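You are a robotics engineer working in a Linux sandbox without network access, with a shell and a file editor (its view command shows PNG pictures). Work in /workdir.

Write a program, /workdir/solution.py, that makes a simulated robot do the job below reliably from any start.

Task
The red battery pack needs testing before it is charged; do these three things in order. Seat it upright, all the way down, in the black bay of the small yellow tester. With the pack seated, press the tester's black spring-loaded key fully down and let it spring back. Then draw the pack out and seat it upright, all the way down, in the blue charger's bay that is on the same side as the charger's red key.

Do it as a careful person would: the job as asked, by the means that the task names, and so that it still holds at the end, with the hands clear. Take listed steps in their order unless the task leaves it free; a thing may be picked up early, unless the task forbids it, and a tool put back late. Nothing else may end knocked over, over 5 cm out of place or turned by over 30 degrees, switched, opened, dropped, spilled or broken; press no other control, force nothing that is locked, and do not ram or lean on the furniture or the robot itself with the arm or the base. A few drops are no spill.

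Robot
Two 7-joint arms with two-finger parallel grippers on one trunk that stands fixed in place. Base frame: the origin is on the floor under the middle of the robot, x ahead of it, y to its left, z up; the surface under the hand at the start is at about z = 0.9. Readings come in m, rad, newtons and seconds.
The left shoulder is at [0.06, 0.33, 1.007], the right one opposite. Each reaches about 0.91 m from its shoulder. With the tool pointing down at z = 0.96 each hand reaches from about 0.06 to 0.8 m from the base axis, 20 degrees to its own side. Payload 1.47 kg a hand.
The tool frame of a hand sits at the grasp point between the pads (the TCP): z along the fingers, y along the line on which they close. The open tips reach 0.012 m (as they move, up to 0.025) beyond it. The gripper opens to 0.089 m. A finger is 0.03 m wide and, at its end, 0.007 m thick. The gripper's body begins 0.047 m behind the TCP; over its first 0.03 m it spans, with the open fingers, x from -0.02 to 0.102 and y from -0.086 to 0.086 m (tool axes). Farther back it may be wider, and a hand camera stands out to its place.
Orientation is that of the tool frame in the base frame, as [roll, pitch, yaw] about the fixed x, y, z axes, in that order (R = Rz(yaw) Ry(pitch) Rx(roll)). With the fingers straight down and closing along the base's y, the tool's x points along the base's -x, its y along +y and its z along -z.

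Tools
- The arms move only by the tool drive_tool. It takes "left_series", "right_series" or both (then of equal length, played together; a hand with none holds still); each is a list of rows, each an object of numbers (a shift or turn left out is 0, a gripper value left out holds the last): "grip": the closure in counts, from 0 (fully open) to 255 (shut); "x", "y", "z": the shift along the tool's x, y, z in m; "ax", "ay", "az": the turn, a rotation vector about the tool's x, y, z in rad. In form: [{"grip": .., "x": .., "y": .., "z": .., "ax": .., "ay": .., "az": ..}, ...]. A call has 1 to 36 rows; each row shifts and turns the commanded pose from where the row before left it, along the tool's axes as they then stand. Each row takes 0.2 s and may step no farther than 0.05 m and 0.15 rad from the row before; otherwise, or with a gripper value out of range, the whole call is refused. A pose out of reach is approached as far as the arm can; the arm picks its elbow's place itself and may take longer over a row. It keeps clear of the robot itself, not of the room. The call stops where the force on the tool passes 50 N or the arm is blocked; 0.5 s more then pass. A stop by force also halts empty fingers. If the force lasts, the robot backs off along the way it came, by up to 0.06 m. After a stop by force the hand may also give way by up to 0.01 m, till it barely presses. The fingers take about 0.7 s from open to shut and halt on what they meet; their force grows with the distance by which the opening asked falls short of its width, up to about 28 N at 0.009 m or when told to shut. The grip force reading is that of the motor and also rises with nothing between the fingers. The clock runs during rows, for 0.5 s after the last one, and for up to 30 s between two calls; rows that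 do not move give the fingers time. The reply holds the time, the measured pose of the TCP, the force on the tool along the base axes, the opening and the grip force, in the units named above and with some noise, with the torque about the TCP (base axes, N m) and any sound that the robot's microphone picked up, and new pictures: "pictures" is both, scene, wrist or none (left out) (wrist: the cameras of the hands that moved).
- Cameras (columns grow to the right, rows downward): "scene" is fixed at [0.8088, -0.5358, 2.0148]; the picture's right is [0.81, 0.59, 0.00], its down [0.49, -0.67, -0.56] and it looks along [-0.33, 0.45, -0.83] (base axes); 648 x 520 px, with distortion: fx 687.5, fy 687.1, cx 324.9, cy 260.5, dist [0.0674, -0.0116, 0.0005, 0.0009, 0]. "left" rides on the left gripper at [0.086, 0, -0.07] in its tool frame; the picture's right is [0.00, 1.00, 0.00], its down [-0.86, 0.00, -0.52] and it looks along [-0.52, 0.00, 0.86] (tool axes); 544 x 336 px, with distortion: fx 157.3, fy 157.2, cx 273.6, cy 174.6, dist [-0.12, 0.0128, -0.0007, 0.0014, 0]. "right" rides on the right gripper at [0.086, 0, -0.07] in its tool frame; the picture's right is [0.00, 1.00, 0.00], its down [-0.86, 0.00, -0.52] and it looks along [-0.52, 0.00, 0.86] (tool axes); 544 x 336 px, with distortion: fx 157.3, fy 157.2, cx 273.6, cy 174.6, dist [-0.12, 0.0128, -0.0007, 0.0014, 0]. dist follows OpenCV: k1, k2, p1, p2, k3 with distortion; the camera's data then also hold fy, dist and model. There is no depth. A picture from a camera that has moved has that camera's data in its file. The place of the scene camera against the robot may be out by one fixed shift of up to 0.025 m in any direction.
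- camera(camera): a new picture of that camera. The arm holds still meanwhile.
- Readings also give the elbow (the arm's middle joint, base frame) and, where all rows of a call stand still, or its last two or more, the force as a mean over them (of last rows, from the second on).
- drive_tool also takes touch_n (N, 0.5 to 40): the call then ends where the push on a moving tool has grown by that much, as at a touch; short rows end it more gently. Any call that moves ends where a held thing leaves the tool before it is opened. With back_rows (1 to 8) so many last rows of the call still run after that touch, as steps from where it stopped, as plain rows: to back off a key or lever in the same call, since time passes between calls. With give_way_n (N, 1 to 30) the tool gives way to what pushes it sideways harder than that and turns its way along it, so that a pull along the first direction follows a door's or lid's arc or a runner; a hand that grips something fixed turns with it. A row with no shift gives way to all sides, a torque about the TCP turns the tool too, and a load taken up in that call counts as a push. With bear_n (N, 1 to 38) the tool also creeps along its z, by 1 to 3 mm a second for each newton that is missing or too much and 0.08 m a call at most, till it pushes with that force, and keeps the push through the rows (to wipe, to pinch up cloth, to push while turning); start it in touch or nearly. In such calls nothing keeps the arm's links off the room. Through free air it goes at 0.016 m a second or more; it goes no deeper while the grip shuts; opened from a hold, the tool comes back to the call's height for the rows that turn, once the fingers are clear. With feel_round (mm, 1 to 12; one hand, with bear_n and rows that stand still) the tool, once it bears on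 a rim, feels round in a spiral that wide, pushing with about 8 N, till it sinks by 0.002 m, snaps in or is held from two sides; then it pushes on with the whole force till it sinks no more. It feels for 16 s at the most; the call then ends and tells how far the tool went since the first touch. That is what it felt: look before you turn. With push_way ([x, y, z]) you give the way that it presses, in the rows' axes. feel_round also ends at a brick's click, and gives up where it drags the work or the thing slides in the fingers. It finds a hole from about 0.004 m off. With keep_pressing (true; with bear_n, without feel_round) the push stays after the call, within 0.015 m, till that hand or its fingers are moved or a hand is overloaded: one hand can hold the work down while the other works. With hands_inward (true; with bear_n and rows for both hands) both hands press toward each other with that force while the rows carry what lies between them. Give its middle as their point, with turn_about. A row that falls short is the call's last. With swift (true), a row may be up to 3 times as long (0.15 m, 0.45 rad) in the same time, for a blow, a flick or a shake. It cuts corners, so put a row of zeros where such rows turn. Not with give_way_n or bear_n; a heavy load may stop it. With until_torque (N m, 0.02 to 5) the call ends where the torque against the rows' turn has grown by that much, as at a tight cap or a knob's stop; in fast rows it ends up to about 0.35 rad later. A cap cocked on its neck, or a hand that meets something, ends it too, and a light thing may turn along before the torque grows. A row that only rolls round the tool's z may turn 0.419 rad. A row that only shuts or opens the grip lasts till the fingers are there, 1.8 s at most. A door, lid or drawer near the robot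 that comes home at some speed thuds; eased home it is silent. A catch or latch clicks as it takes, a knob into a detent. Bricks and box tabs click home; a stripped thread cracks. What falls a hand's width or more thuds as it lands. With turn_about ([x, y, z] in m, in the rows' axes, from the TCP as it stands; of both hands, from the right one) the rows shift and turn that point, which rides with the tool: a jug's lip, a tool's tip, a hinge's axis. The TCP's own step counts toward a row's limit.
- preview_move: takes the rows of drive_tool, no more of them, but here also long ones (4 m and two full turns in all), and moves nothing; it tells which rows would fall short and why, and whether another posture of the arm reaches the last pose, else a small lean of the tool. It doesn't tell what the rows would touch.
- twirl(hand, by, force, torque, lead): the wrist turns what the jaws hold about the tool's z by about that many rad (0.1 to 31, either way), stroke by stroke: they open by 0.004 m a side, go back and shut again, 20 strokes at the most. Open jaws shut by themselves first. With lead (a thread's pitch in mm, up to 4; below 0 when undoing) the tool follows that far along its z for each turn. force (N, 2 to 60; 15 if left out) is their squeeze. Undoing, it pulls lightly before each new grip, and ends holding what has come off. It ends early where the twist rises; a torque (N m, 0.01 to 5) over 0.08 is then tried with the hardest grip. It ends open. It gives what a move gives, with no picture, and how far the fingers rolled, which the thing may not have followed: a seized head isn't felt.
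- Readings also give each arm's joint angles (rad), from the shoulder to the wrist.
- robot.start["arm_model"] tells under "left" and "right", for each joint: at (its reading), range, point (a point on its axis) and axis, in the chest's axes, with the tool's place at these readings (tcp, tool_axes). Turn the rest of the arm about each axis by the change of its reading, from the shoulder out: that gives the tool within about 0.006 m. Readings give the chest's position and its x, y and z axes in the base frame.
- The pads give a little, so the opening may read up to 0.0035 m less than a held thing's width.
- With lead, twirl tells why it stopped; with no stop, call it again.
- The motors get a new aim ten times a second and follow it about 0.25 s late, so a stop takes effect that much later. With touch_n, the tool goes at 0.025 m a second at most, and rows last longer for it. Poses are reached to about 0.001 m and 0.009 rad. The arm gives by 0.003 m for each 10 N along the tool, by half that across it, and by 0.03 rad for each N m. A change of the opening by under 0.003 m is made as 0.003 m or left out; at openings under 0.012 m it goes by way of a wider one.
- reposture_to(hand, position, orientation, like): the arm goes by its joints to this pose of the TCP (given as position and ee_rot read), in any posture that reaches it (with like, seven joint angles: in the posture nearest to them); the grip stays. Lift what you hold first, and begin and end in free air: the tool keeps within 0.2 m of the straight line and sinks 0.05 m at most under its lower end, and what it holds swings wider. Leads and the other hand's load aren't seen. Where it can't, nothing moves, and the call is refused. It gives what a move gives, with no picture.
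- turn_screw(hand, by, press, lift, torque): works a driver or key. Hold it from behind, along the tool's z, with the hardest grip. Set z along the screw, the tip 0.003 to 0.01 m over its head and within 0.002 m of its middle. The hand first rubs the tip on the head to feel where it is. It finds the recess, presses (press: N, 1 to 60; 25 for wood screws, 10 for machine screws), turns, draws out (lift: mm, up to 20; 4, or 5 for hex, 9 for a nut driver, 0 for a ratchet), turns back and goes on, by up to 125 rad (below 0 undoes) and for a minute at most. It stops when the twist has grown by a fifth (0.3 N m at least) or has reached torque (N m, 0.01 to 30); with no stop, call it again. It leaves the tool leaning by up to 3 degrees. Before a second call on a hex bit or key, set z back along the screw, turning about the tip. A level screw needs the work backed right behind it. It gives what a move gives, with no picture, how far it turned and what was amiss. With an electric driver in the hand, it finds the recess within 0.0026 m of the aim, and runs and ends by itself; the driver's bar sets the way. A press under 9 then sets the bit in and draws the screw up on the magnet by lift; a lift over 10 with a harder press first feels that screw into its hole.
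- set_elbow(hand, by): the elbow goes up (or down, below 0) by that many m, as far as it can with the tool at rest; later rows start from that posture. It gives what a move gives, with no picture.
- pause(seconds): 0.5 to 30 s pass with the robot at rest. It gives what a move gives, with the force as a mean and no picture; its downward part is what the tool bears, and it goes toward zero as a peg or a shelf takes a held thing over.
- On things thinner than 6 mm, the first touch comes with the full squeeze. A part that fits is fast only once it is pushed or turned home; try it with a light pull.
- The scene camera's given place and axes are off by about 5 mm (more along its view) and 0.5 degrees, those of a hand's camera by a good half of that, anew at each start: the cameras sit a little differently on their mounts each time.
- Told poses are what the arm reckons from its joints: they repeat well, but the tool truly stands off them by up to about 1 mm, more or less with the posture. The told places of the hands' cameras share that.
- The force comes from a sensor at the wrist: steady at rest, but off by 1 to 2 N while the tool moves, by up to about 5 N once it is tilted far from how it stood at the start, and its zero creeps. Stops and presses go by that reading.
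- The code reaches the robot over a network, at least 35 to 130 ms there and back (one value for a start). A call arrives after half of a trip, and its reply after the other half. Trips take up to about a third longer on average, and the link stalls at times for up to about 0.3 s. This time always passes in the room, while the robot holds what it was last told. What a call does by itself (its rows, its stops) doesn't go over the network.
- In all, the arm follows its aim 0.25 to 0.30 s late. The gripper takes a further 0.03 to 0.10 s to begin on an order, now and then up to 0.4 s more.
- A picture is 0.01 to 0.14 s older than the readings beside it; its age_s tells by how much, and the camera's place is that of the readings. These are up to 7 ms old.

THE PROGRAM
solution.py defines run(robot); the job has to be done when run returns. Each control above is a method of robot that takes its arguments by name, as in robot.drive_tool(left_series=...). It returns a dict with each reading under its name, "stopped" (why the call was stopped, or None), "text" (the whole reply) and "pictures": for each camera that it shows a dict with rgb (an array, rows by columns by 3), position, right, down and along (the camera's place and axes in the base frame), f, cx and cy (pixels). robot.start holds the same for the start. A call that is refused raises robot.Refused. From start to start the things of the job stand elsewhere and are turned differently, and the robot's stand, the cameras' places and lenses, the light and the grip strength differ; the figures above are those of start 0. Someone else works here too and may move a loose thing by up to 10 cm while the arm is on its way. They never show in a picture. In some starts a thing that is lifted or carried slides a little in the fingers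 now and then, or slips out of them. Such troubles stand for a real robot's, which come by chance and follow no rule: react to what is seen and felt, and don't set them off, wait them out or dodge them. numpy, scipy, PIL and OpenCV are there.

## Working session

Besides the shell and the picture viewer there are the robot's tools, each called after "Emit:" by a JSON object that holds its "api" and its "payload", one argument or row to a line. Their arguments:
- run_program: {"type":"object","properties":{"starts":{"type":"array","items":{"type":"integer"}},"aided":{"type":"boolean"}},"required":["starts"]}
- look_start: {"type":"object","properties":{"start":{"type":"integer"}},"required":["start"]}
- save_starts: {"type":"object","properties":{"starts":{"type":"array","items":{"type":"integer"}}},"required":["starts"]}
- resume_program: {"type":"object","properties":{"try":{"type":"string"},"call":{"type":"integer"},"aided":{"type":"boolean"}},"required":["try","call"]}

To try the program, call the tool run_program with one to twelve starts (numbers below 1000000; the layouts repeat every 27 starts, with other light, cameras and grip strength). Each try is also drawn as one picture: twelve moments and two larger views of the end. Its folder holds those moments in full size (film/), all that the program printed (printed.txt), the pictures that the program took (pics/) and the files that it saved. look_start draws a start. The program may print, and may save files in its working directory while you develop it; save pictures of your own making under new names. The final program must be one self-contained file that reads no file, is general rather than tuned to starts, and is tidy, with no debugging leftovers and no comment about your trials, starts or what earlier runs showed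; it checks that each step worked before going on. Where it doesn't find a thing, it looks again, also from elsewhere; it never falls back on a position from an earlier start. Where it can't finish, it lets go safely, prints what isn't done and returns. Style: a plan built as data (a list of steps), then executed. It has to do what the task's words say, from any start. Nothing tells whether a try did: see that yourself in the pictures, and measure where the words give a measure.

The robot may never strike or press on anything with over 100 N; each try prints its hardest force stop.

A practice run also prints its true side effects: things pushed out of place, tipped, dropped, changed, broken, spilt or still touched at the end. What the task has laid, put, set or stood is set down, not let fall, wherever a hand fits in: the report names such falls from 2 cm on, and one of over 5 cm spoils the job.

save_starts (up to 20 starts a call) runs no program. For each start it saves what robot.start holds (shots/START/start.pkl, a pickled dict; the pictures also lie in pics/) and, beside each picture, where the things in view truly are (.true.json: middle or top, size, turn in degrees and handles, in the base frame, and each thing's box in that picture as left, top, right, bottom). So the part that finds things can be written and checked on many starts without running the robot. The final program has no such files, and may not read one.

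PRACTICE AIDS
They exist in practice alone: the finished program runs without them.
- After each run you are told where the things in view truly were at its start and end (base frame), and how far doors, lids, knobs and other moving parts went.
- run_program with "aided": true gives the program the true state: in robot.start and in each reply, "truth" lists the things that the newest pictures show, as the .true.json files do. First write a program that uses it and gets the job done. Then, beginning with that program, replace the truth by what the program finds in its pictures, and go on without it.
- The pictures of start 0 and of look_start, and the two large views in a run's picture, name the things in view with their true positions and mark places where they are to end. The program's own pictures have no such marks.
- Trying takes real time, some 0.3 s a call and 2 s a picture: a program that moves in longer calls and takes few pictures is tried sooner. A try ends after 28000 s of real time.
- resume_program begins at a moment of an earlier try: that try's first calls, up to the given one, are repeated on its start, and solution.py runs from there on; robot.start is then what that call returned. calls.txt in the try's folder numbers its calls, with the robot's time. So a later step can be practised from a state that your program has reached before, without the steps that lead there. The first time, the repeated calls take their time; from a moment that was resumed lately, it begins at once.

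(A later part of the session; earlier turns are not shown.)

```bash
cd /workdir && ls -la . src dev runs && cat build.sh && wc -l src/*.py
```

```text
.:
total 100
drwxr-xr-x  8 agent agent  4096 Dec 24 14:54 .
drwxr-xr-x 22 root  root   4096 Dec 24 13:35 ..
-rwxr-xr-x  1 agent agent   449 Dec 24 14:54 build.sh
drwxr-xr-x  2 agent agent  4096 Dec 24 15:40 dev
drwxr-xr-x  2 agent agent  4096 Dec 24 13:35 pics
drwxr-xr-x 41 agent agent  4096 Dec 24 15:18 runs
drwxr-xr-x 41 agent agent  4096 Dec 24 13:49 shots
-rw-r--r--  1 agent agent 58366 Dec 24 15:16 solution.py
drwxr-xr-x  2 agent agent  4096 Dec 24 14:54 src
drwxr-xr-x  3 agent agent  4096 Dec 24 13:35 start0

dev:
total 12836
drwxr-xr-x 2 agent agent    4096 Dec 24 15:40 .
drwxr-xr-x 8 agent agent    4096 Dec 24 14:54 ..
-rw-r--r-- 1 agent agent     573 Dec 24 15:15 a.txt
-rw-r--r-- 1 agent agent    9170 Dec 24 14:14 aided1.py
-rw-r--r-- 1 agent agent     489 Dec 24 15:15 b.txt
-rw-r--r-- 1 agent agent    2111 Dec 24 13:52 base.py
-rw-r--r-- 1 agent agent    1282 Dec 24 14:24 cal1.py
-rw-r--r-- 1 agent agent    3546 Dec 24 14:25 cal2.py
-rw-r--r-- 1 agent agent    4503 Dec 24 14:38 cal3.py
-rw-r--r-- 1 agent agent     762 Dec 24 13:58 camlib.py
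-rw-r--r-- 1 agent agent    2267 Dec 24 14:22 colors.py
-rw-r--r-- 1 agent agent     650 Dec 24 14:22 data.py
-rw-r--r-- 1 agent agent     885 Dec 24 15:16 drop.py
-rw-r--r-- 1 agent agent    1006 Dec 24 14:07 dump.py
-rw-r--r-- 1 agent agent     784 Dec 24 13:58 grip.py
-rw-r--r-- 1 agent agent    2305 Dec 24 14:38 lib.py
-rw-r--r-- 1 agent agent    1088 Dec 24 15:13 lib2.py
-rw-r--r-- 1 agent agent 3181847 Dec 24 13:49 m1.png
-rw-r--r-- 1 agent agent 3054247 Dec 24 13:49 m2.png
-rw-r--r-- 1 agent agent     418 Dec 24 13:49 mont.py
-rw-r--r-- 1 agent agent    2036 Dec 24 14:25 mounts.pkl
-rw-r--r-- 1 agent agent    2036 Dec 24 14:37 mounts2.pkl
-rw-r--r-- 1 agent agent    2036 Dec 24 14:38 mounts3.pkl
-rwxr-xr-x 1 agent agent     509 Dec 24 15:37 n.sh
-rw-r--r-- 1 agent agent    1476 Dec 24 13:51 reach.py
-rw-r--r-- 1 agent agent     676 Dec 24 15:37 slides.py
-rw-r--r-- 1 agent agent 1426116 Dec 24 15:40 t.png
-rw-r--r-- 1 agent agent 2355241 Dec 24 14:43 t0_.png
-rw-r--r-- 1 agent agent     769 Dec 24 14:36 t1.py
-rw-r--r-- 1 agent agent 1902611 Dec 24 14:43 t1_.png
-rw-r--r-- 1 agent agent 1027411 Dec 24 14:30 t2.png
-rw-r--r-- 1 agent agent     954 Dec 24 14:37 t2.py
-rw-r--r-- 1 agent agent     473 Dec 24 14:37 t3.py
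-rw-r--r-- 1 agent agent    1668 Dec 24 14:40 t4.py
-rw-r--r-- 1 agent agent    2052 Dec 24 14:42 t5.py
-rw-r--r-- 1 agent agent    1904 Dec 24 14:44 t6.py
-rw-r--r-- 1 agent agent     649 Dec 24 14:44 t7.py
-rw-r--r-- 1 agent agent    1257 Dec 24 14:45 t8.py
-rw-r--r-- 1 agent agent    1623 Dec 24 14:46 t9.py
-rw-r--r-- 1 agent agent    2994 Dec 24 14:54 tail.py
-rw-r--r-- 1 agent agent     705 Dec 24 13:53 tile.py
-rw-r--r-- 1 agent agent     761 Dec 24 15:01 u1.py
-rw-r--r-- 1 agent agent     506 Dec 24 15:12 u2.py
-rw-r--r-- 1 agent agent     500 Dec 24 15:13 u3.py
-rw-r--r-- 1 agent agent    1923 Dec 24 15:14 u4.py
-rw-r--r-- 1 agent agent    1176 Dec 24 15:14 u5.py
-rw-r--r-- 1 agent agent    1104 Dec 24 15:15 u6.py
-rw-r--r-- 1 agent agent     684 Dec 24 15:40 u7.py

runs:
total 164
drwxr-xr-x 41 agent agent 4096 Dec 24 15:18 .
drwxr-xr-x  8 agent agent 4096 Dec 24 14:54 ..
drwxr-xr-x  4 agent agent 4096 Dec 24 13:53 003_start5
drwxr-xr-x  4 agent agent 4096 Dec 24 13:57 004_start5
drwxr-xr-x  4 agent agent 4096 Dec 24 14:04 005_start5
drwxr-xr-x  4 agent agent 4096 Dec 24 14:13 006_start0
drwxr-xr-x  4 agent agent 4096 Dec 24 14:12 006_start1
drwxr-xr-x  4 agent agent 4096 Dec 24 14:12 006_start2
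drwxr-xr-x  4 agent agent 4096 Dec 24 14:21 007_start14
drwxr-xr-x  4 agent agent 4096 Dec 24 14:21 007_start17
drwxr-xr-x  4 agent agent 4096 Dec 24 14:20 007_start18
drwxr-xr-x  4 agent agent 4096 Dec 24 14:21 007_start19
drwxr-xr-x  4 agent agent 4096 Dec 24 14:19 007_start20
drwxr-xr-x  4 agent agent 4096 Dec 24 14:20 007_start22
drwxr-xr-x  4 agent agent 4096 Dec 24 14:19 007_start23
drwxr-xr-x  4 agent agent 4096 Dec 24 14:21 007_start3
drwxr-xr-x  4 agent agent 4096 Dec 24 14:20 007_start4
drwxr-xr-x  4 agent agent 4096 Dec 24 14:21 007_start6
drwxr-xr-x  4 agent agent 4096 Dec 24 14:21 007_start7
drwxr-xr-x  4 agent agent 4096 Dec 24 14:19 007_start9
drwxr-xr-x  4 agent agent 4096 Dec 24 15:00 008_start0
drwxr-xr-x  4 agent agent 4096 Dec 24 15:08 009_start1
drwxr-xr-x  4 agent agent 4096 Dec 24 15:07 009_start10
drwxr-xr-x  4 agent agent 4096 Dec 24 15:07 009_start11
drwxr-xr-x  4 agent agent 4096 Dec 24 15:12 009_start12
drwxr-xr-x  4 agent agent 4096 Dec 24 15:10 009_start2
drwxr-xr-x  4 agent agent 4096 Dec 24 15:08 009_start3
drwxr-xr-x  4 agent agent 4096 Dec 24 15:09 009_start4
drwxr-xr-x  4 agent agent 4096 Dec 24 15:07 009_start5
drwxr-xr-x  4 agent agent 4096 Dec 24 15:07 009_start6
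drwxr-xr-x  4 agent agent 4096 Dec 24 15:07 009_start7
drwxr-xr-x  4 agent agent 4096 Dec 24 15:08 009_start8
drwxr-xr-x  4 agent agent 4096 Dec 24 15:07 009_start9
drwxr-xr-x  4 agent agent 4096 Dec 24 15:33 010_start12
drwxr-xr-x  4 agent agent 4096 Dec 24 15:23 010_start13
drwxr-xr-x  4 agent agent 4096 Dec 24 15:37 010_start14
drwxr-xr-x  4 agent agent 4096 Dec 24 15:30 010_start15
drwxr-xr-x  4 agent agent 4096 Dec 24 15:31 010_start16
drwxr-xr-x  4 agent agent 4096 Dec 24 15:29 010_start17
drwxr-xr-x  4 agent agent 4096 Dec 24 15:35 010_start18
drwxr-xr-x  4 agent agent 4096 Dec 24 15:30 010_start19

src:
total 88
drwxr-xr-x 2 agent agent  4096 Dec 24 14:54 .
drwxr-xr-x 8 agent agent  4096 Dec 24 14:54 ..
-rw-r--r-- 1 agent agent   527 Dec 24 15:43 00_head.py
-rw-r--r-- 1 agent agent  4114 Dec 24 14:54 10_geometry.py
-rw-r--r-- 1 agent agent  2663 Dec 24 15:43 20_things.py
-rw-r--r-- 1 agent agent 10363 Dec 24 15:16 30_pictures.py
-rw-r--r-- 1 agent agent  5386 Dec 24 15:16 40_search.py
-rw-r--r-- 1 agent agent  4856 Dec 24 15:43 50_arms.py
-rw-r--r-- 1 agent agent  4597 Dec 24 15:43 60_grasps.py
-rw-r--r-- 1 agent agent  5747 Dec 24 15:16 70_eyes.py
-rw-r--r-- 1 agent agent 15680 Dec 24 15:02 80_worker.py
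-rw-r--r-- 1 agent agent  1317 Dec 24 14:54 90_plan.py
#!/bin/bash
# build.sh [dev [hookfile]] : concatenates src into solution.py
cd /workdir
python3 - "$@" <<'P'
import glob,sys
parts=[open(f).read().strip('\n') for f in sorted(glob.glob('src/*.py'))]
s=parts[0]+'\n\n'+'\n\n\n'.join(parts[1:])+'\n'
if len(sys.argv)>2: s+=open(sys.argv[2]).read()
if len(sys.argv)>1: s+=open('dev/tail.py').read()
compile(s,'solution.py','exec'); open('solution.py','w').write(s); print(len(s.splitlines()),'lines')
P
   14 src/00_head.py
  122 src/10_geometry.py
   50 src/20_things.py
  194 src/30_pictures.py
  105 src/40_search.py
  106 src/50_arms.py
   83 src/60_grasps.py
  109 src/70_eyes.py
  317 src/80_worker.py
   36 src/90_plan.py
 1136 total
```

```bash
cd /workdir && cat src/00_head.py src/10_geometry.py src/20_things.py src/30_pictures.py
```

```text
"""Test the red battery pack in the yellow tester, then seat it in the blue charger.

The things are found by fitting simple solid models to the cameras' pictures, and the hand cameras
are trued up on their own finger pads. PLAN, at the end, lists the steps. Each step looks before it
acts and checks its result; after a setback the pack is made safe and the step begins anew.
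"""

import functools
import itertools
from collections import namedtuple

import cv2
import numpy as np
from scipy.spatial.transform import Rotation
# ---------------------------------------------------------------- geometry

MM = 0.001
DEG = np.pi / 180
UP = np.array([0.0, 0.0, 1.0])


def unit(vector):
    return vector / np.maximum(np.linalg.norm(vector, axis=-1, keepdims=True), 1e-12)


def turn(rotvec):
    return Rotation.from_rotvec(np.array(rotvec, float)).as_matrix()


def frame(position=(0, 0, 0), axes=None):
    """A pose as a 4 x 4 matrix."""
    pose = np.eye(4)
    pose[:3, 3] = position
    if axes is not None:
        pose[:3, :3] = axes
    return pose


def inverse(pose):
    return frame(-pose[:3, :3].T @ pose[:3, 3], pose[:3, :3].T)


def apply(pose, points):
    return np.asarray(points) @ pose[:3, :3].T + pose[:3, 3]


def shifted(pose, shift):
    return frame(pose[:3, 3] + shift, pose[:3, :3])


def raised(pose, height):
    return shifted(pose, height * UP)


def at_least(pose, level):
    """The pose, raised to that level if it lies under it."""
    return raised(pose, max(0.0, level - pose[2, 3]))


def nudged(pose, step):
    """The pose after a shift and a turn (six numbers) in its own axes."""
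    return pose @ frame(step[:3], turn(step[3:]))


def step_between(first, second):
    change = inverse(first) @ second
    return np.r_[change[:3, 3], Rotation.from_matrix(change[:3, :3]).as_rotvec()]


def distance(first, second):
    return float(np.linalg.norm(first[:3, 3] - second[:3, 3]))


def angle(first, second):
    return float(np.linalg.norm(step_between(first, second)[3:]))


def standing(position, heading):
    return frame(position, turn(heading * UP))


def heading_of(pose):
    return float(np.arctan2(-pose[0, 1], pose[1, 1]))


def wrapped(radians):
    return (radians + np.pi) % (2 * np.pi) - np.pi


def lean_of(pose):
    return float(np.arccos(np.clip(pose[2, 2], -1, 1)))


def tool_axes(heading, tilt):
    """Fingers tilted from straight down toward the heading, with the camera on the upper side."""
    return turn(heading * UP) @ turn([0, -tilt, 0]) @ np.diag([1.0, -1.0, -1.0])


QUARTER_TURNS = [frame(axes=np.rint(axes)) for axes in Rotation.create_group("O").as_matrix()]


class Block:
    """A box with rounded upright edges and rounded ends (foot, top); its measures are given in mm."""

    def __init__(self, centre, size, colour=None, corner=0.0, ends=(0.0, 0.0)):
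        self.centre = np.array(centre, float) * MM
        self.half = np.array(size, float) * MM / 2
        self.colour = colour
        around = np.linspace(0, np.pi / 2, 5 if corner else 1)
        x, y, z = np.array(size, float) / 2
        quarter = [(x - corner + (corner - end * (1 - np.cos(b))) * np.cos(a),
                    y - corner + (corner - end * (1 - np.cos(b))) * np.sin(a),
                    way * (z - end * (1 - np.sin(b))))
                   for way, end in zip((-1, 1), ends) for a in around
                   for b in np.linspace(0, np.pi / 2, 3 if end else 1)]
        mirrors = np.array([(1, 1, 1), (-1, 1, 1), (1, -1, 1), (-1, -1, 1)])
        self.vertices = self.centre + (mirrors[:, None] * np.array(quarter)).reshape(-1, 3) * MM

    def gap(self, points):
        """How far the points lie outside (below zero: inside)."""
        over = np.abs(points - self.centre) - self.half
        return np.linalg.norm(np.maximum(over, 0), axis=-1) + np.minimum(over.max(axis=-1), 0)

    def hides(self, eye, points, margin):
        """Whether the block, grown by the margin, stands between the eye and each point."""
        way = points - eye
        way = np.where(np.abs(way) < 1e-9, 1e-9, way)
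        low = (self.centre - self.half - margin - eye) / way
        high = (self.centre + self.half + margin - eye) / way
        enter, leave = np.minimum(low, high).max(axis=-1), np.maximum(low, high).min(axis=-1)
        return (enter < leave) & (enter < 1) & (leave > 0)

    def points(self, spacing, inset=0.0):
        """A lattice that fills the block up to the inset."""
        ticks = [np.linspace(-h, h, int(np.ceil(2 * h / spacing)) + 1) for h in np.maximum(self.half - inset, 0)]
        return self.centre + np.stack(np.meshgrid(*ticks), axis=-1).reshape(-1, 3)
# ---------------------------------------------------------------- the things and the hand
# A shape is a list of blocks. The devices have their origin on the bench under their middle, x from
# their front to their back and z up. The pack has its origin at its middle, the face with its lamp
# toward -x and so its plus pole toward +y, like the bays.

BENCH_Z = 0.9
BAY_DEPTH = 21 * MM
FREE = (100, 100, 100, 60, 60, 60)
RESTING = (100, 100, 0.7, 0.1, 0.1, 100)
PACK = Block((0, 0, 0), (19, 32.8, 64), "red", 1.5, (1, 1))
TESTER_BAY = Block((14, 12, 45.5), (29, 44.4, 25), "dark", 3.7, (0, 3.2))
TESTER_KEY = Block((-18, -22, 35), (12.4, 12.4, 4), "dark", 6.2, (0, 1))
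CHARGER_BAYS = [Block((8, y, 55.5), (29, 44.4, 25), "dark", 3.7, (0, 3.2)) for y in (-26, 26)]
SHAPES = {
    "pack": [PACK],
    "tester": [Block((0, 0, 33), (70.2, 75.7, 0), "yellow"), Block((0, 0, 16.5), (70, 76, 33)), TESTER_BAY, TESTER_KEY],
    "charger": [Block((0, 0, 43), (79.5, 107.3, 0), "blue"), Block((0, 0, 21.5), (80, 108, 43)), *CHARGER_BAYS,
                *(Block((-42, y, 21), (8, 14, 14)) for y in (-34, 34))],   # room for its key, on either side
}

OPEN_PADS = [Block((0.3, side * 48.3, -8.3), (29.8, 8, 37.4), "dark", 1, (0, 1)) for side in (-1, 1)]
PAD_BACKS = [Block((0, side * 57, -18), (31, 20, 42)) for side in (-1, 1)]


def hand_blocks(opening):
    """The hand in its tool frame, with the fingers this far apart."""
    half = opening / MM / 2
    back = 13 * max(0.0, (half - 12) / 32.5) ** 2
    knuckle = 52 + 0.77 * half
    blocks = [Block((0, 0, -63), (50, 104, 34)), Block((0, 0, -170), (78, 104, 180)),
              Block((-44, 0, -100), (26, 36, 42)), Block((91, 0, -82), (46, 42, 46))]
    for side in (-1, 1):
        blocks += [Block((0, side * (half + 3.3), 5 - back), (31, 6.6, 40)),
                   Block((0, side * (half + 9.8), -1 - back), (17, 6.6, 36)),
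                   Block((0, side * (half * 0.85 + 13), -32 - back / 2), (27, 24, 34 - back)),
                   Block((0, side * (half + 20 + knuckle) / 2, -50 - back), (13, knuckle - half - 20, 42 + back))]
    return blocks


class Thing:
    """A shape or a camera. Its pose is in the base frame, or in the tool frame of the hand that it rides with,
    and may differ from the first guess by about `spread` (mm and degrees, in its own axes)."""

    def __init__(self, blocks, guess, spread=FREE, hand=None):
        self.blocks, self.hand = blocks, hand
        self.guess = self.pose = guess
        self.spread = np.array(spread, float) * np.repeat([MM, DEG], 3)

    def lowest(self):
        return min(apply(self.pose, block.vertices)[:, 2].min() for block in self.blocks)
# ---------------------------------------------------------------- pictures

BENCH_HUE = np.array([0.37, -0.50])


def ramp(value, zero, one):
    return np.clip((value - zero) / (one - zero), 0, 1)


def colour_maps(rgb):
    """How much each pixel looks like each colour, with the bench's brown as the reference."""
    soft = cv2.GaussianBlur(rgb, (0, 0), 0.6) + 8
    hue = np.log(soft[..., [0, 2]] / soft[..., 1:2])
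    cast, level = np.zeros(2), 100.0
    for reach in (0.2, 0.08):
        brown = (np.linalg.norm(hue - BENCH_HUE - cast, axis=-1) < reach) & (soft[..., 1] > 45)
        if brown.mean() > 0.03:
            cast, level = np.median(hue[brown], axis=0) - BENCH_HUE, np.median(soft[brown][:, 1])
    red, blue = np.moveaxis(hue - cast, -1, 0)
    light = soft.max(axis=-1) / level
    maps = {
        "red": ramp(red, 0.45, 0.65) * ramp(red + blue, 0.0, 0.25) * ramp(red + blue, 1.1, 0.8),
        "yellow": ramp(red + blue, -0.2, -0.4) * ramp(red, 0.0, 0.12),
        "blue": ramp(blue - red, 0.0, 0.16) * ramp(red, -0.55, -0.35),
        "dark": ramp(light, 1.2, 0.8) * ramp(blue - red, 0.25, 0.05) * ramp(blue - red, -0.7, -0.45),
        "bench": ramp(np.abs(red + blue + 0.13), 0.2, 0.1) * ramp(blue - red, -0.55, -0.7) * ramp(light, 0.4, 0.6),
        "mat": ramp(red, -0.55, -0.7),
    }
    maps = {name: image.astype(np.float32) for name, image in maps.items()}
    maps["red"] = cv2.morphologyEx(maps["red"], cv2.MORPH_CLOSE, np.ones((7, 7)))   # print counts as red
    return maps


def sample(image, pixels):
    """The image's values at these (column, row) places; zero outside it."""
    flat = np.nan_to_num(pixels.reshape(-1, 2), nan=-9.0).clip(-9, 9999).astype(np.float32)
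    values = [cv2.remap(image, part[None, :, 0], part[None, :, 1], cv2.INTER_LINEAR)[0]
              for part in np.array_split(flat, len(flat) // 30000 + 1)]
    return np.concatenate(values).reshape(pixels.shape[:-1] + image.shape[2:])


def camera_of(picture, hand=None, tool=None):
    """The camera that took the picture, as a thing whose true place is still to be fitted."""
    axes = np.column_stack([picture["right"], picture["down"], picture["along"]])
    told = frame(picture["position"], Rotation.from_matrix(axes).as_matrix())
    if hand:
        return Thing([], inverse(tool) @ told, (3, 3, 5, 0.25, 0.25, 0.25), hand)
    return Thing([], told, (15, 15, 15, 0.5, 0.5, 0.5))


class View:
    """One picture, with its camera and with the hands as they stood."""

    def __init__(self, picture, camera, tools, openings):
        self.camera, self.tools = camera, tools
        self.rgb = np.asarray(picture["rgb"], np.float32)
        self.maps = colour_maps(self.rgb)
        self.focal = np.array([picture["f"], picture.get("fy", picture["f"])])
        self.middle = np.array([picture["cx"], picture["cy"]])
        self.lens = np.array(picture.get("dist", np.zeros(5)), float)
        self.hands = [Thing(hand_blocks(openings[side]), frame(), hand=side) for side in tools]

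    @property
    def pose(self):
        return self.place(self.camera)

    def place(self, thing):
        return self.tools[thing.hand] @ thing.pose if thing.hand else thing.pose

    def pixels(self, local):
        """Where points given in the camera's axes show; NaN far outside the lens's field."""
        depth = np.maximum(local[..., 2], 1e-4)
        x, y = local[..., 0] / depth, local[..., 1] / depth
        r2 = x * x + y * y
        k1, k2, p1, p2, k3 = self.lens
        scale = np.where(r2 < 5, 1 + r2 * (k1 + r2 * (k2 + r2 * k3)), np.nan)
        bent = np.stack([x * scale + 2 * p1 * x * y + p2 * (r2 + 2 * x * x),
                         y * scale + p1 * (r2 + 2 * y * y) + 2 * p2 * x * y], axis=-1)
        return bent * self.focal + self.middle

    def project(self, points):
        return self.pixels(apply(inverse(self.pose), points))

    def shows(self, points, covers, border=4):
        """Whether each point is in the picture and clear of the covering things."""
        pixels = np.nan_to_num(self.project(points), nan=-9.0)
        seen = ((pixels > border) & (pixels < np.array(self.rgb.shape[1::-1]) - 1 - border)).all(axis=-1)
        for cover in covers:
            back = inverse(self.place(cover))
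            eye, local = apply(back, self.pose[:3, 3]), apply(back, points)
            for block in cover.blocks:
                if block.gap(eye) > 12 * MM:
                    seen &= ~block.hides(eye, local, 1.5 * MM)
        return seen

    def outline(self, block, pose):
        """Points round a block's silhouette: in the thing's frame, as pixels, and their outward normals."""
        to_camera = inverse(self.pose) @ pose
        local = apply(to_camera, block.vertices)
        if local[:, 2].min() < 0.02:
            return np.zeros((0, 3)), np.zeros((0, 2)), np.zeros((0, 2))
        flat = local[:, :2] / local[:, 2:] * self.focal
        ring = cv2.convexHull(flat.astype(np.float32), returnPoints=False)[:, 0]
        ring = np.r_[ring, ring[0]]
        run = np.r_[0, np.cumsum(np.linalg.norm(np.diff(flat[ring], axis=0), axis=1))]
        at = np.linspace(0, run[-1], int(np.clip(run[-1] / 2, 12, 160)), endpoint=False)
        points, ahead = (np.column_stack([np.interp(s, run, column) for column in block.vertices[ring].T])
                         for s in (at, at + 0.05))
        pixels = self.pixels(apply(to_camera, points))
        along = unit(self.pixels(apply(to_camera, ahead)) - pixels)
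        return points, pixels, np.column_stack([along[:, 1], -along[:, 0]])

    def crossings(self, colour, pixels, normals, reach):
        """How far along each normal the colour ends, to a fraction of a pixel, and whether it clearly does."""
        def profile(image, offsets):
            return sample(image, pixels[:, None] + offsets[..., None] * normals[:, None])

        ticks = np.arange(-reach - 2.5, reach + 2.6, 0.5)
        share, colours = (cv2.blur(profile(image, ticks[None]), (5, 1)) for image in (self.maps[colour], self.rgb))
        jump = np.linalg.norm(colours[:, 2:-8] - colours[:, 8:-2], axis=2)
        score = jump * share[:, 2:-8] * (1 - 0.9 * share[:, 8:-2])
        best = (score * (1 - 0.3 * np.abs(ticks[5:-5]) / reach)).argmax(axis=1)
        offsets, sharp = ticks[5:-5][best], score[np.arange(len(best)), best] > 12
        window = np.arange(-2.25, 2.3, 0.5)
        for _ in range(2):
            colours = profile(self.rgb, offsets[:, None] + window)
            outer = colours[:, -2:].mean(axis=1)
            contrast = colours[:, :2].mean(axis=1) - outer
            strength = (contrast ** 2).sum(axis=1) + 1e-6
            inside = ((colours - outer[:, None]) * contrast[:, None]).sum(axis=2) / strength[:, None]
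            offsets = offsets + np.clip(inside.clip(-0.2, 1.2).sum(axis=1) * 0.5 - 2.5, -1, 1)
        return offsets, sharp & (strength > 20 ** 2)


class Sighting:
    """The edges of one thing as found in one view."""

    def __init__(self, view, thing, covers):
        self.view, self.thing, self.covers = view, thing, covers
        self.expected = 0
        self.points, self.pixels, self.normals = np.zeros((0, 3)), np.zeros((0, 2)), np.zeros((0, 2))

    def trace(self, reach):
        """Look for each edge within `reach` pixels of where the thing's pose puts it."""
        view, thing = self.view, self.thing
        pose, found, self.expected = view.place(thing), [np.zeros((0, 7))], 0
        for block in (b for b in thing.blocks if b.colour):
            points, pixels, normals = view.outline(block, pose)
            rest = [b for b in thing.blocks if b is not block and b.colour and b.half[2] > 0]
            covers = [Thing(rest, thing.pose, hand=thing.hand), *self.covers]
            keep = view.shows(apply(pose, points), covers, reach + 4)
            if keep.any():
                self.expected += keep.sum()
                points, pixels, normals = points[keep], pixels[keep], normals[keep]
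                offsets, sharp = view.crossings(block.colour, pixels, normals, reach)
                found.append(np.column_stack([points, pixels + offsets[:, None] * normals, normals])[sharp])
        self.points, self.pixels, self.normals = np.split(np.vstack(found), [3, 5], axis=1)

    def misses(self):
        """By how many pixels the thing overlaps each edge, and how a nudge of thing or camera changes that."""
        to_camera = inverse(self.view.pose) @ self.view.place(self.thing)
        local = apply(to_camera, self.points)
        misses = [np.nan_to_num(((self.view.pixels(local + shift) - self.pixels) * self.normals).sum(axis=1), nan=50)
                  for shift in np.vstack([np.zeros(3), 1e-5 * np.eye(3)])]
        slope = (np.column_stack(misses[1:]) - misses[0][:, None]) / 1e-5
        own = slope @ to_camera[:3, :3]
        return misses[0], {self.thing: np.hstack([own, np.cross(self.points, own)]),
                           self.view.camera: -np.hstack([slope, np.cross(local, slope)])}


def agreement(sightings):
    """The share of the expected edges that lie where the poses put them; little in view counts against it."""
    hits = sum(ramp(np.abs(sighting.misses()[0]), 1.8, 0.7).sum() for sighting in sightings)
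    return hits / max(sum(sighting.expected for sighting in sightings), 30)


def fit(sightings, free, reaches=(8, 6, 4, 2.5, 2)):
    """Move the free things till the outlines lie on the edges in the pictures; returns their agreement."""
    stiffness = np.concatenate([thing.spread for thing in free]) ** -2.0
    for reach in reaches:
        for sighting in sightings:
            sighting.trace(reach)
        for softness in (reach / 2, reach / 3, reach / 4):
            matrix = np.diag(stiffness)
            pull = stiffness * np.concatenate([step_between(thing.guess, thing.pose) for thing in free])
            for sighting in sightings:
                misses, slopes = sighting.misses()
                slope = np.hstack([slopes.get(thing, np.zeros((len(misses), 6))) for thing in free])
                weighted = slope.T / (1 + (misses / softness) ** 2) / max(1.0, softness) ** 2
                matrix += weighted @ slope
                pull += weighted @ misses
            for thing, step in zip(free, np.linalg.solve(matrix, -pull).reshape(-1, 6)):
                thing.pose = nudged(thing.pose, step)
    return agreement(sightings)
```

```bash
cd /workdir && cat src/40_search.py src/50_arms.py src/60_grasps.py
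```

```text
# ---------------------------------------------------------------- searching the bench

CELL = 5 * MM
GRID_CORNER = np.array([0.15, -0.55, BENCH_Z + CELL / 2])
GRID_SHAPE = (171, 221, 24)
GRID = (GRID_CORNER + CELL * np.stack(np.indices(GRID_SHAPE), axis=-1)).astype(np.float32)


def look_up(volume, points):
    cells = np.rint((points - GRID_CORNER) / CELL).astype(int)
    inside = ((cells >= 0) & (cells < GRID_SHAPE)).all(axis=-1)
    return volume[tuple(np.moveaxis(cells * inside[..., None], -1, 0))] * inside


def probes_of(blocks):
    """For each colour, points of the shape that show in it from any side above."""
    probes = {}
    for block in (b for b in blocks if b.colour):
        points = block.points(12 * MM, 3 * MM)
        for other in (b for b in blocks if b.colour not in (None, block.colour) and b.centre[2] > block.centre[2]):
            points = points[other.gap(points) > 5 * MM]
        probes[block.colour] = np.vstack([probes.get(block.colour, np.zeros((0, 3))), points])
    return probes


def likely_poses(name, views, count):
    """Distinct poses in which the thing would have its colours in all the views, the best first."""
    probes = probes_of(SHAPES[name])
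    tints = {colour: np.zeros(GRID_SHAPE, np.float32) for colour in probes}
    for view in views:
        pixels = view.project(GRID)
        for colour, tint in tints.items():
            tint += sample(view.maps[colour], pixels) / len(views)

    def likeness(places, axes):
        return np.prod([look_up(tints[colour], places[:, None] + points @ axes.T).mean(axis=1)
                        for colour, points in probes.items()], axis=0)

    headings = [turn(heading * DEG * UP) for heading in range(0, 360, 15)]
    if name == "pack":
        places = GRID.reshape(-1, 3)[np.argpartition(-tints["red"].ravel(), 2500)[:2500]]
        turns = headings[:12] + [axes @ turn(np.array(axis) * lean * DEG) for axis in ((1, 0, 0), (0, 1, 0))
                                 for lean in (90, 60, 30) for axes in headings[:12 if lean == 90 else 24]]
    else:
        places = GRID[:, :, 0].reshape(-1, 3) - CELL / 2 * UP
        places = places[np.argpartition(-likeness(places, np.eye(3)), 1000)[:1000]]
        turns = headings
    scores = np.array([likeness(places, axes) for axes in turns])
    poses = []
    while len(poses) < count and scores.max() > 0.05:
        best_turn, best_place = np.unravel_index(scores.argmax(), scores.shape)
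        poses.append(frame(places[best_place], turns[best_turn]))
        alike = [np.trace(axes.T @ turns[best_turn]) > 1 + 2 * np.cos(40 * DEG) for axes in turns]
        scores[np.ix_(alike, np.linalg.norm(places - places[best_place], axis=1) < 30 * MM)] = 0
    return poses


def aim_scene_camera(view, things):
    """Shift the scene camera so that the things, whose places are known, show in their colours."""
    shifts = np.array(list(itertools.product(np.arange(-40, 41, 3) * MM, repeat=2)))
    shifts = np.column_stack([shifts, np.zeros(len(shifts))])
    score = 0
    for thing in things:
        for colour, points in probes_of(thing.blocks).items():
            local = apply(inverse(view.camera.guess) @ view.place(thing), points)
            score += sample(view.maps[colour], view.pixels(local - shifts[:, None])).mean(axis=1)
    view.camera.pose = view.camera.guess @ frame(shifts[score.argmax()])


def clutter_heights(views, things):
    """For each column of the grid, how high something unknown may stand there: as high as no view sees past it."""
    clear = np.zeros(GRID_SHAPE, bool)
    for view in views:
        bare = cv2.erode(cv2.medianBlur(np.maximum(view.maps["bench"], view.maps["mat"]), 5), np.ones((2, 2)))
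        clear |= sample(bare, view.project(GRID)) > 0.5
    front_edge = np.argmax(clear[:, :, 0].mean(axis=1) > 0.6)
    clear[:front_edge + 1] = True
    for thing in things:
        for block in thing.blocks:
            clear[(block.gap(apply(inverse(thing.pose), GRID)) < 7 * MM).any(axis=2)] = True
    return BENCH_Z + CELL * np.cumprod(~clear, axis=2).sum(axis=2)


def read_label(view, pose):
    """The pack's pose, turned so that its slot is at the top and its lamp in front; None if the view can't tell."""
    if apply(inverse(pose), view.pose[:3, 3])[0] > 0:
        pose = pose @ standing((0, 0, 0), np.pi)
    strip = Block((-9.5, 0, 23.5), (0, 17, 3)).points(1 * MM)
    ends = [pose, pose @ frame(axes=turn([np.pi, 0, 0]))]
    colours = [sample(view.rgb, view.project(apply(end, strip))) for end in ends]
    darkest = [np.percentile(colour[:, 0], 25) for colour in colours]
    top = int(np.argmin(darkest))
    if not view.shows(apply(ends[top], strip), view.hands).all() or darkest[top] > 0.75 * darkest[1 - top]:
        return None
    lit = np.percentile(colours[top][:, 1], 95) > 2 * np.percentile(colours[top][:, 1], 50) + 40
    return ends[top] if lit else ends[top] @ standing((0, 0, 0), np.pi)


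def red_key_bay(views, charger):
    """The charger's bay on the side of its red key; None if the views don't show the key."""
    red = []
    for bay in CHARGER_BAYS:
        front = apply(charger.pose, Block((-41, 28 * np.sign(bay.centre[1]), 22), (0, 42, 26)).points(2 * MM))
        red.append(max(sample(view.maps["red"], view.project(front)).mean() for view in views))
    return CHARGER_BAYS[int(np.argmax(red))] if max(red) > 0.03 + 3 * min(red) else None
# ---------------------------------------------------------------- moving the arms

SIDES = {"left": 1, "right": -1}
ROWS_PER_CALL = 36
FULLY_OPEN = 89 * MM


class Setback(Exception):
    """Something did not go as it should."""


def leg(start, goal, stride, sweep=0.12, swivel=None):
    """Poses on the straight way to the goal; `swivel` is the turn about the vertical, the short one by default."""
    if swivel is None:
        swivel = wrapped(heading_of(goal) - heading_of(start))
    rest = step_between(standing((0, 0, 0), swivel) @ start, goal)[3:]
    count = int(np.ceil(max(distance(start, goal) / stride, (abs(swivel) + np.linalg.norm(rest)) / sweep, 1)))
    return [frame(start[:3, 3] + share * (goal - start)[:3, 3],
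                  turn(share * swivel * UP) @ start[:3, :3] @ turn(share * rest))
            for share in np.arange(1, count + 1) / count]


def rows_along(poses):
    return [dict(zip(("x", "y", "z", "ax", "ay", "az"), map(float, step_between(first, second))))
            for first, second in zip(poses, poses[1:])]


class Arms:
    """The readings of the two arms and their moves, which raise a Setback where they don't come off."""

    def __init__(self, robot):
        self.robot = robot
        self.readings = dict(robot.start)

    def tool(self, side):
        axes = Rotation.from_euler("xyz", self.readings[f"{side}_ee_rot"]).as_matrix()
        return frame(self.readings[f"{side}_position"], axes)

    def opening(self, side):
        return self.readings[f"{side}_gripper_width"]

    def push(self, side):
        """The upward force on the tool."""
        return self.readings[f"{side}_contact_force"][2]

    def order(self, control, **arguments):
        """Call one of the robot's controls; only a touch that was asked for may end it early."""
        try:
            reply = control(**arguments)
        except self.robot.Refused as refusal:
            raise Setback(str(refusal)) from refusal
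        self.readings.update(reply)
        if reply.get("stopped") and "as much as was asked" not in reply["stopped"]:
            raise Setback(reply["stopped"])
        return reply

    def play(self, side, rows, **options):
        for first in range(0, len(rows), ROWS_PER_CALL):
            reply = self.order(self.robot.drive_tool, **{f"{side}_series": rows[first:first + ROWS_PER_CALL]}, **options)
            if reply["stopped"]:
                break
        return reply

    def route(self, side, level, goal, then=()):
        """The way up to the level and across to over the goal, if the arm can follow it and go on through `then`."""
        here = self.tool(side)
        start, end = at_least(here, level), at_least(goal, level)
        model = self.robot.start["arm_model"][side]
        wrist = self.readings[f"{side}_joint angles"][-1] * -np.sign(np.dot(model["axis"][-1], model["tool_axes"][2]))
        short = wrapped(heading_of(end) - heading_of(start))
        for swivel in sorted((short, short - np.copysign(2 * np.pi, short)), key=lambda way: abs(wrist + way)):
            sketch = [here, start, *leg(start, end, 0.15, 0.4, swivel), *then]
            if "short" not in self.order(self.robot.preview_move, **{f"{side}_series": rows_along(sketch)})["text"]:
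                return [here, *leg(here, start, 20 * MM), *leg(start, end, 30 * MM, swivel=swivel)]
        return None

    def fly(self, side, level, goal, then=()):
        """Go to over the goal, no lower than the level."""
        poses = self.route(side, level, goal, then)
        if poses is None:
            raise Setback(f"the {side} arm finds no way there")
        self.play(side, rows_along(poses))

    def reposture(self, side, goal):
        orientation = Rotation.from_matrix(goal[:3, :3]).as_euler("xyz")
        self.order(self.robot.reposture_to, hand=side, position=goal[:3, 3].tolist(), orientation=orientation.tolist())

    def move(self, side, goal, stride=20 * MM, **options):
        here = self.tool(side)
        return self.play(side, rows_along([here, *leg(here, goal, stride, 0.05)]), **options)

    def feel(self, side, goal, touch=4.0, stride=5 * MM):
        """Go straight and gently toward the goal; whether something was met on the way."""
        return bool(self.move(side, goal, stride, touch_n=touch)["stopped"])

    def settle(self, side, goal, point=(0, 0, 0)):
        """Correct the tool till this point of it stands right over where the goal has it; whether something was met."""
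        for _ in range(4):
            if np.linalg.norm((apply(goal, point) - apply(self.tool(side), point))[:2]) < 0.35 * MM:
                break
            if self.feel(side, goal, stride=2 * MM):
                return True
        return False

    def grip(self, side, opening):
        self.play(side, [{"grip": int(np.clip(255 * (1 - opening / FULLY_OPEN), 0, 255))}])
# ---------------------------------------------------------------- grasps and resting places

PAD = Block((0, 0, 5), (31, 0, 40))   # the face of a shut pad, in the tool frame
GRIP_DEPTH = 12 * MM                  # of the pads' middle under the pack's top
FINGER_ROOM = 8 * MM                  # between each open pad and the pack
STEEPEST = 63 * DEG                   # the most that the fingers lean from straight down
HANDY_PLACE = np.array([0.38, 0.0, BENCH_Z])   # where both arms work well

Grasp = namedtuple("Grasp", "tool width opening")   # the tool in the pack's frame; the pads' gap when shut and open


def half_size(attitude):
    """The pack's half measures along the axes of an attitude (one of QUARTER_TURNS, in the pack's frame)."""
    return np.abs(attitude[:3, :3]).T @ PACK.half


def grasp_of(attitude, tilt, ahead=0.0, room=FINGER_ROOM):
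    """The grasp from above, for a pack that has the attitude's z upward, closing along the attitude's y."""
    half, axes = half_size(attitude), tool_axes(0, tilt)
    pad_drop = PAD.half @ np.abs(axes[2])
    middle = np.array([ahead, 0, max(half[2] - GRIP_DEPTH, pad_drop + 4.5 * MM - half[2])])
    return Grasp(attitude @ frame(middle - axes @ PAD.centre, axes), 2 * half[1], 2 * (half[1] + room))


def held_pack(side, in_tool):
    """The pack as it lies once the pads have squared and centred it."""
    closing = np.abs(in_tool[1, :3]).argmax()
    axis = in_tool[:3, closing] * np.sign(in_tool[1, closing])
    pose = frame(in_tool[:3, 3] * (1, 0, 1), turn(np.cross(axis, (0, 1, 0))) @ in_tool[:3, :3])
    along = np.arange(3) == closing
    return Thing([PACK], pose, np.r_[np.where(along, 0.3, (5, 5, 20)), np.where(along, 3, 0.3)], side)


@functools.lru_cache(maxsize=64)
def hand_points(opening):
    return np.vstack([block.points(12 * MM) for block in hand_blocks(opening)])


def resting_attitudes(tool_in_pack, opening, up):
    """The ways in which a pack so held can be set down; first those that turn `up` (in its own axes) upward."""
    ways = []
    for attitude in QUARTER_TURNS:
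        tool = inverse(attitude) @ tool_in_pack
        if tool[1, 1] < -0.9 and lean_of(tool) > np.pi - STEEPEST:
            if apply(tool, hand_points(opening))[:, 2].min() + half_size(attitude)[2] > 2 * MM:
                ways.append(attitude)
    return sorted(ways, key=lambda attitude: -attitude[:3, 2] @ up)


def rescue_grasps(pose, up):
    """Grasps for a pack in any pose: first the firm and easy ones with which `up` can be turned upward."""
    tops = [attitude for attitude in QUARTER_TURNS if (pose @ attitude)[2, 2] > 0.6]
    ranked = []
    for attitude, tilt, ahead, room in itertools.product(tops, (-45, -35, -20, 0, 10, 20, 35, 45, 55),
                                                         (-21, -10, 0, 10, 21), (FINGER_ROOM, FINGER_ROOM / 2)):
        grasp = grasp_of(attitude, tilt * DEG, ahead * MM, room)
        contact = apply(grasp.tool, PAD.points(1 * MM))
        contact = contact[PACK.gap(contact) < 0]
        lean = np.pi - lean_of(pose @ grasp.tool)
        rests = resting_attitudes(grasp.tool, grasp.width, up)
        if rests and lean < STEEPEST and len(contact) > 130:
            lever = np.linalg.norm((pose[:3, :3] @ contact.mean(axis=0))[:2])
            firmness = min(len(contact), 400) / 400 - 20 * lever - 10 * abs(grasp.width - 0.03)
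            ranked.append((10 * rests[0][:3, 2] @ up + firmness + 100 * room - 0.5 * lean - 0.2 * (tilt < 0), grasp))
    return [grasp for _, grasp in sorted(ranked, key=lambda entry: -entry[0])]


def clearance(points, things, heights):
    """The least gap between the points and the known things, or what may stand on the bench."""
    ground = look_up(np.broadcast_to(heights[..., None], GRID_SHAPE), points * (1, 1, 0) + GRID_CORNER * UP)
    gaps = [(points[:, 2] - np.maximum(ground, BENCH_Z)).min()]
    gaps += [block.gap(apply(inverse(thing.pose), points)).min() for thing in things for block in thing.blocks]
    return min(gaps)


def open_spots(views):
    """Places on the bare bench, the handiest of those with plenty of room first."""
    ground = GRID[:, :, 0] - CELL / 2 * UP
    bare = [sample(cv2.blur(view.maps["bench"], (3, 3)), view.project(ground)) > 0.6 for view in views]
    room = CELL * np.max([cv2.distanceTransform(image.astype(np.uint8), cv2.DIST_L2, 5) for image in bare], axis=0)
    spots, room = ground[::6, ::6].reshape(-1, 3), room[::6, ::6].ravel()
    order = np.argsort(0.15 * np.linalg.norm(spots - HANDY_PLACE, axis=1) - np.minimum(room, 0.1))
    return spots[order][room[order] > 40 * MM]
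```

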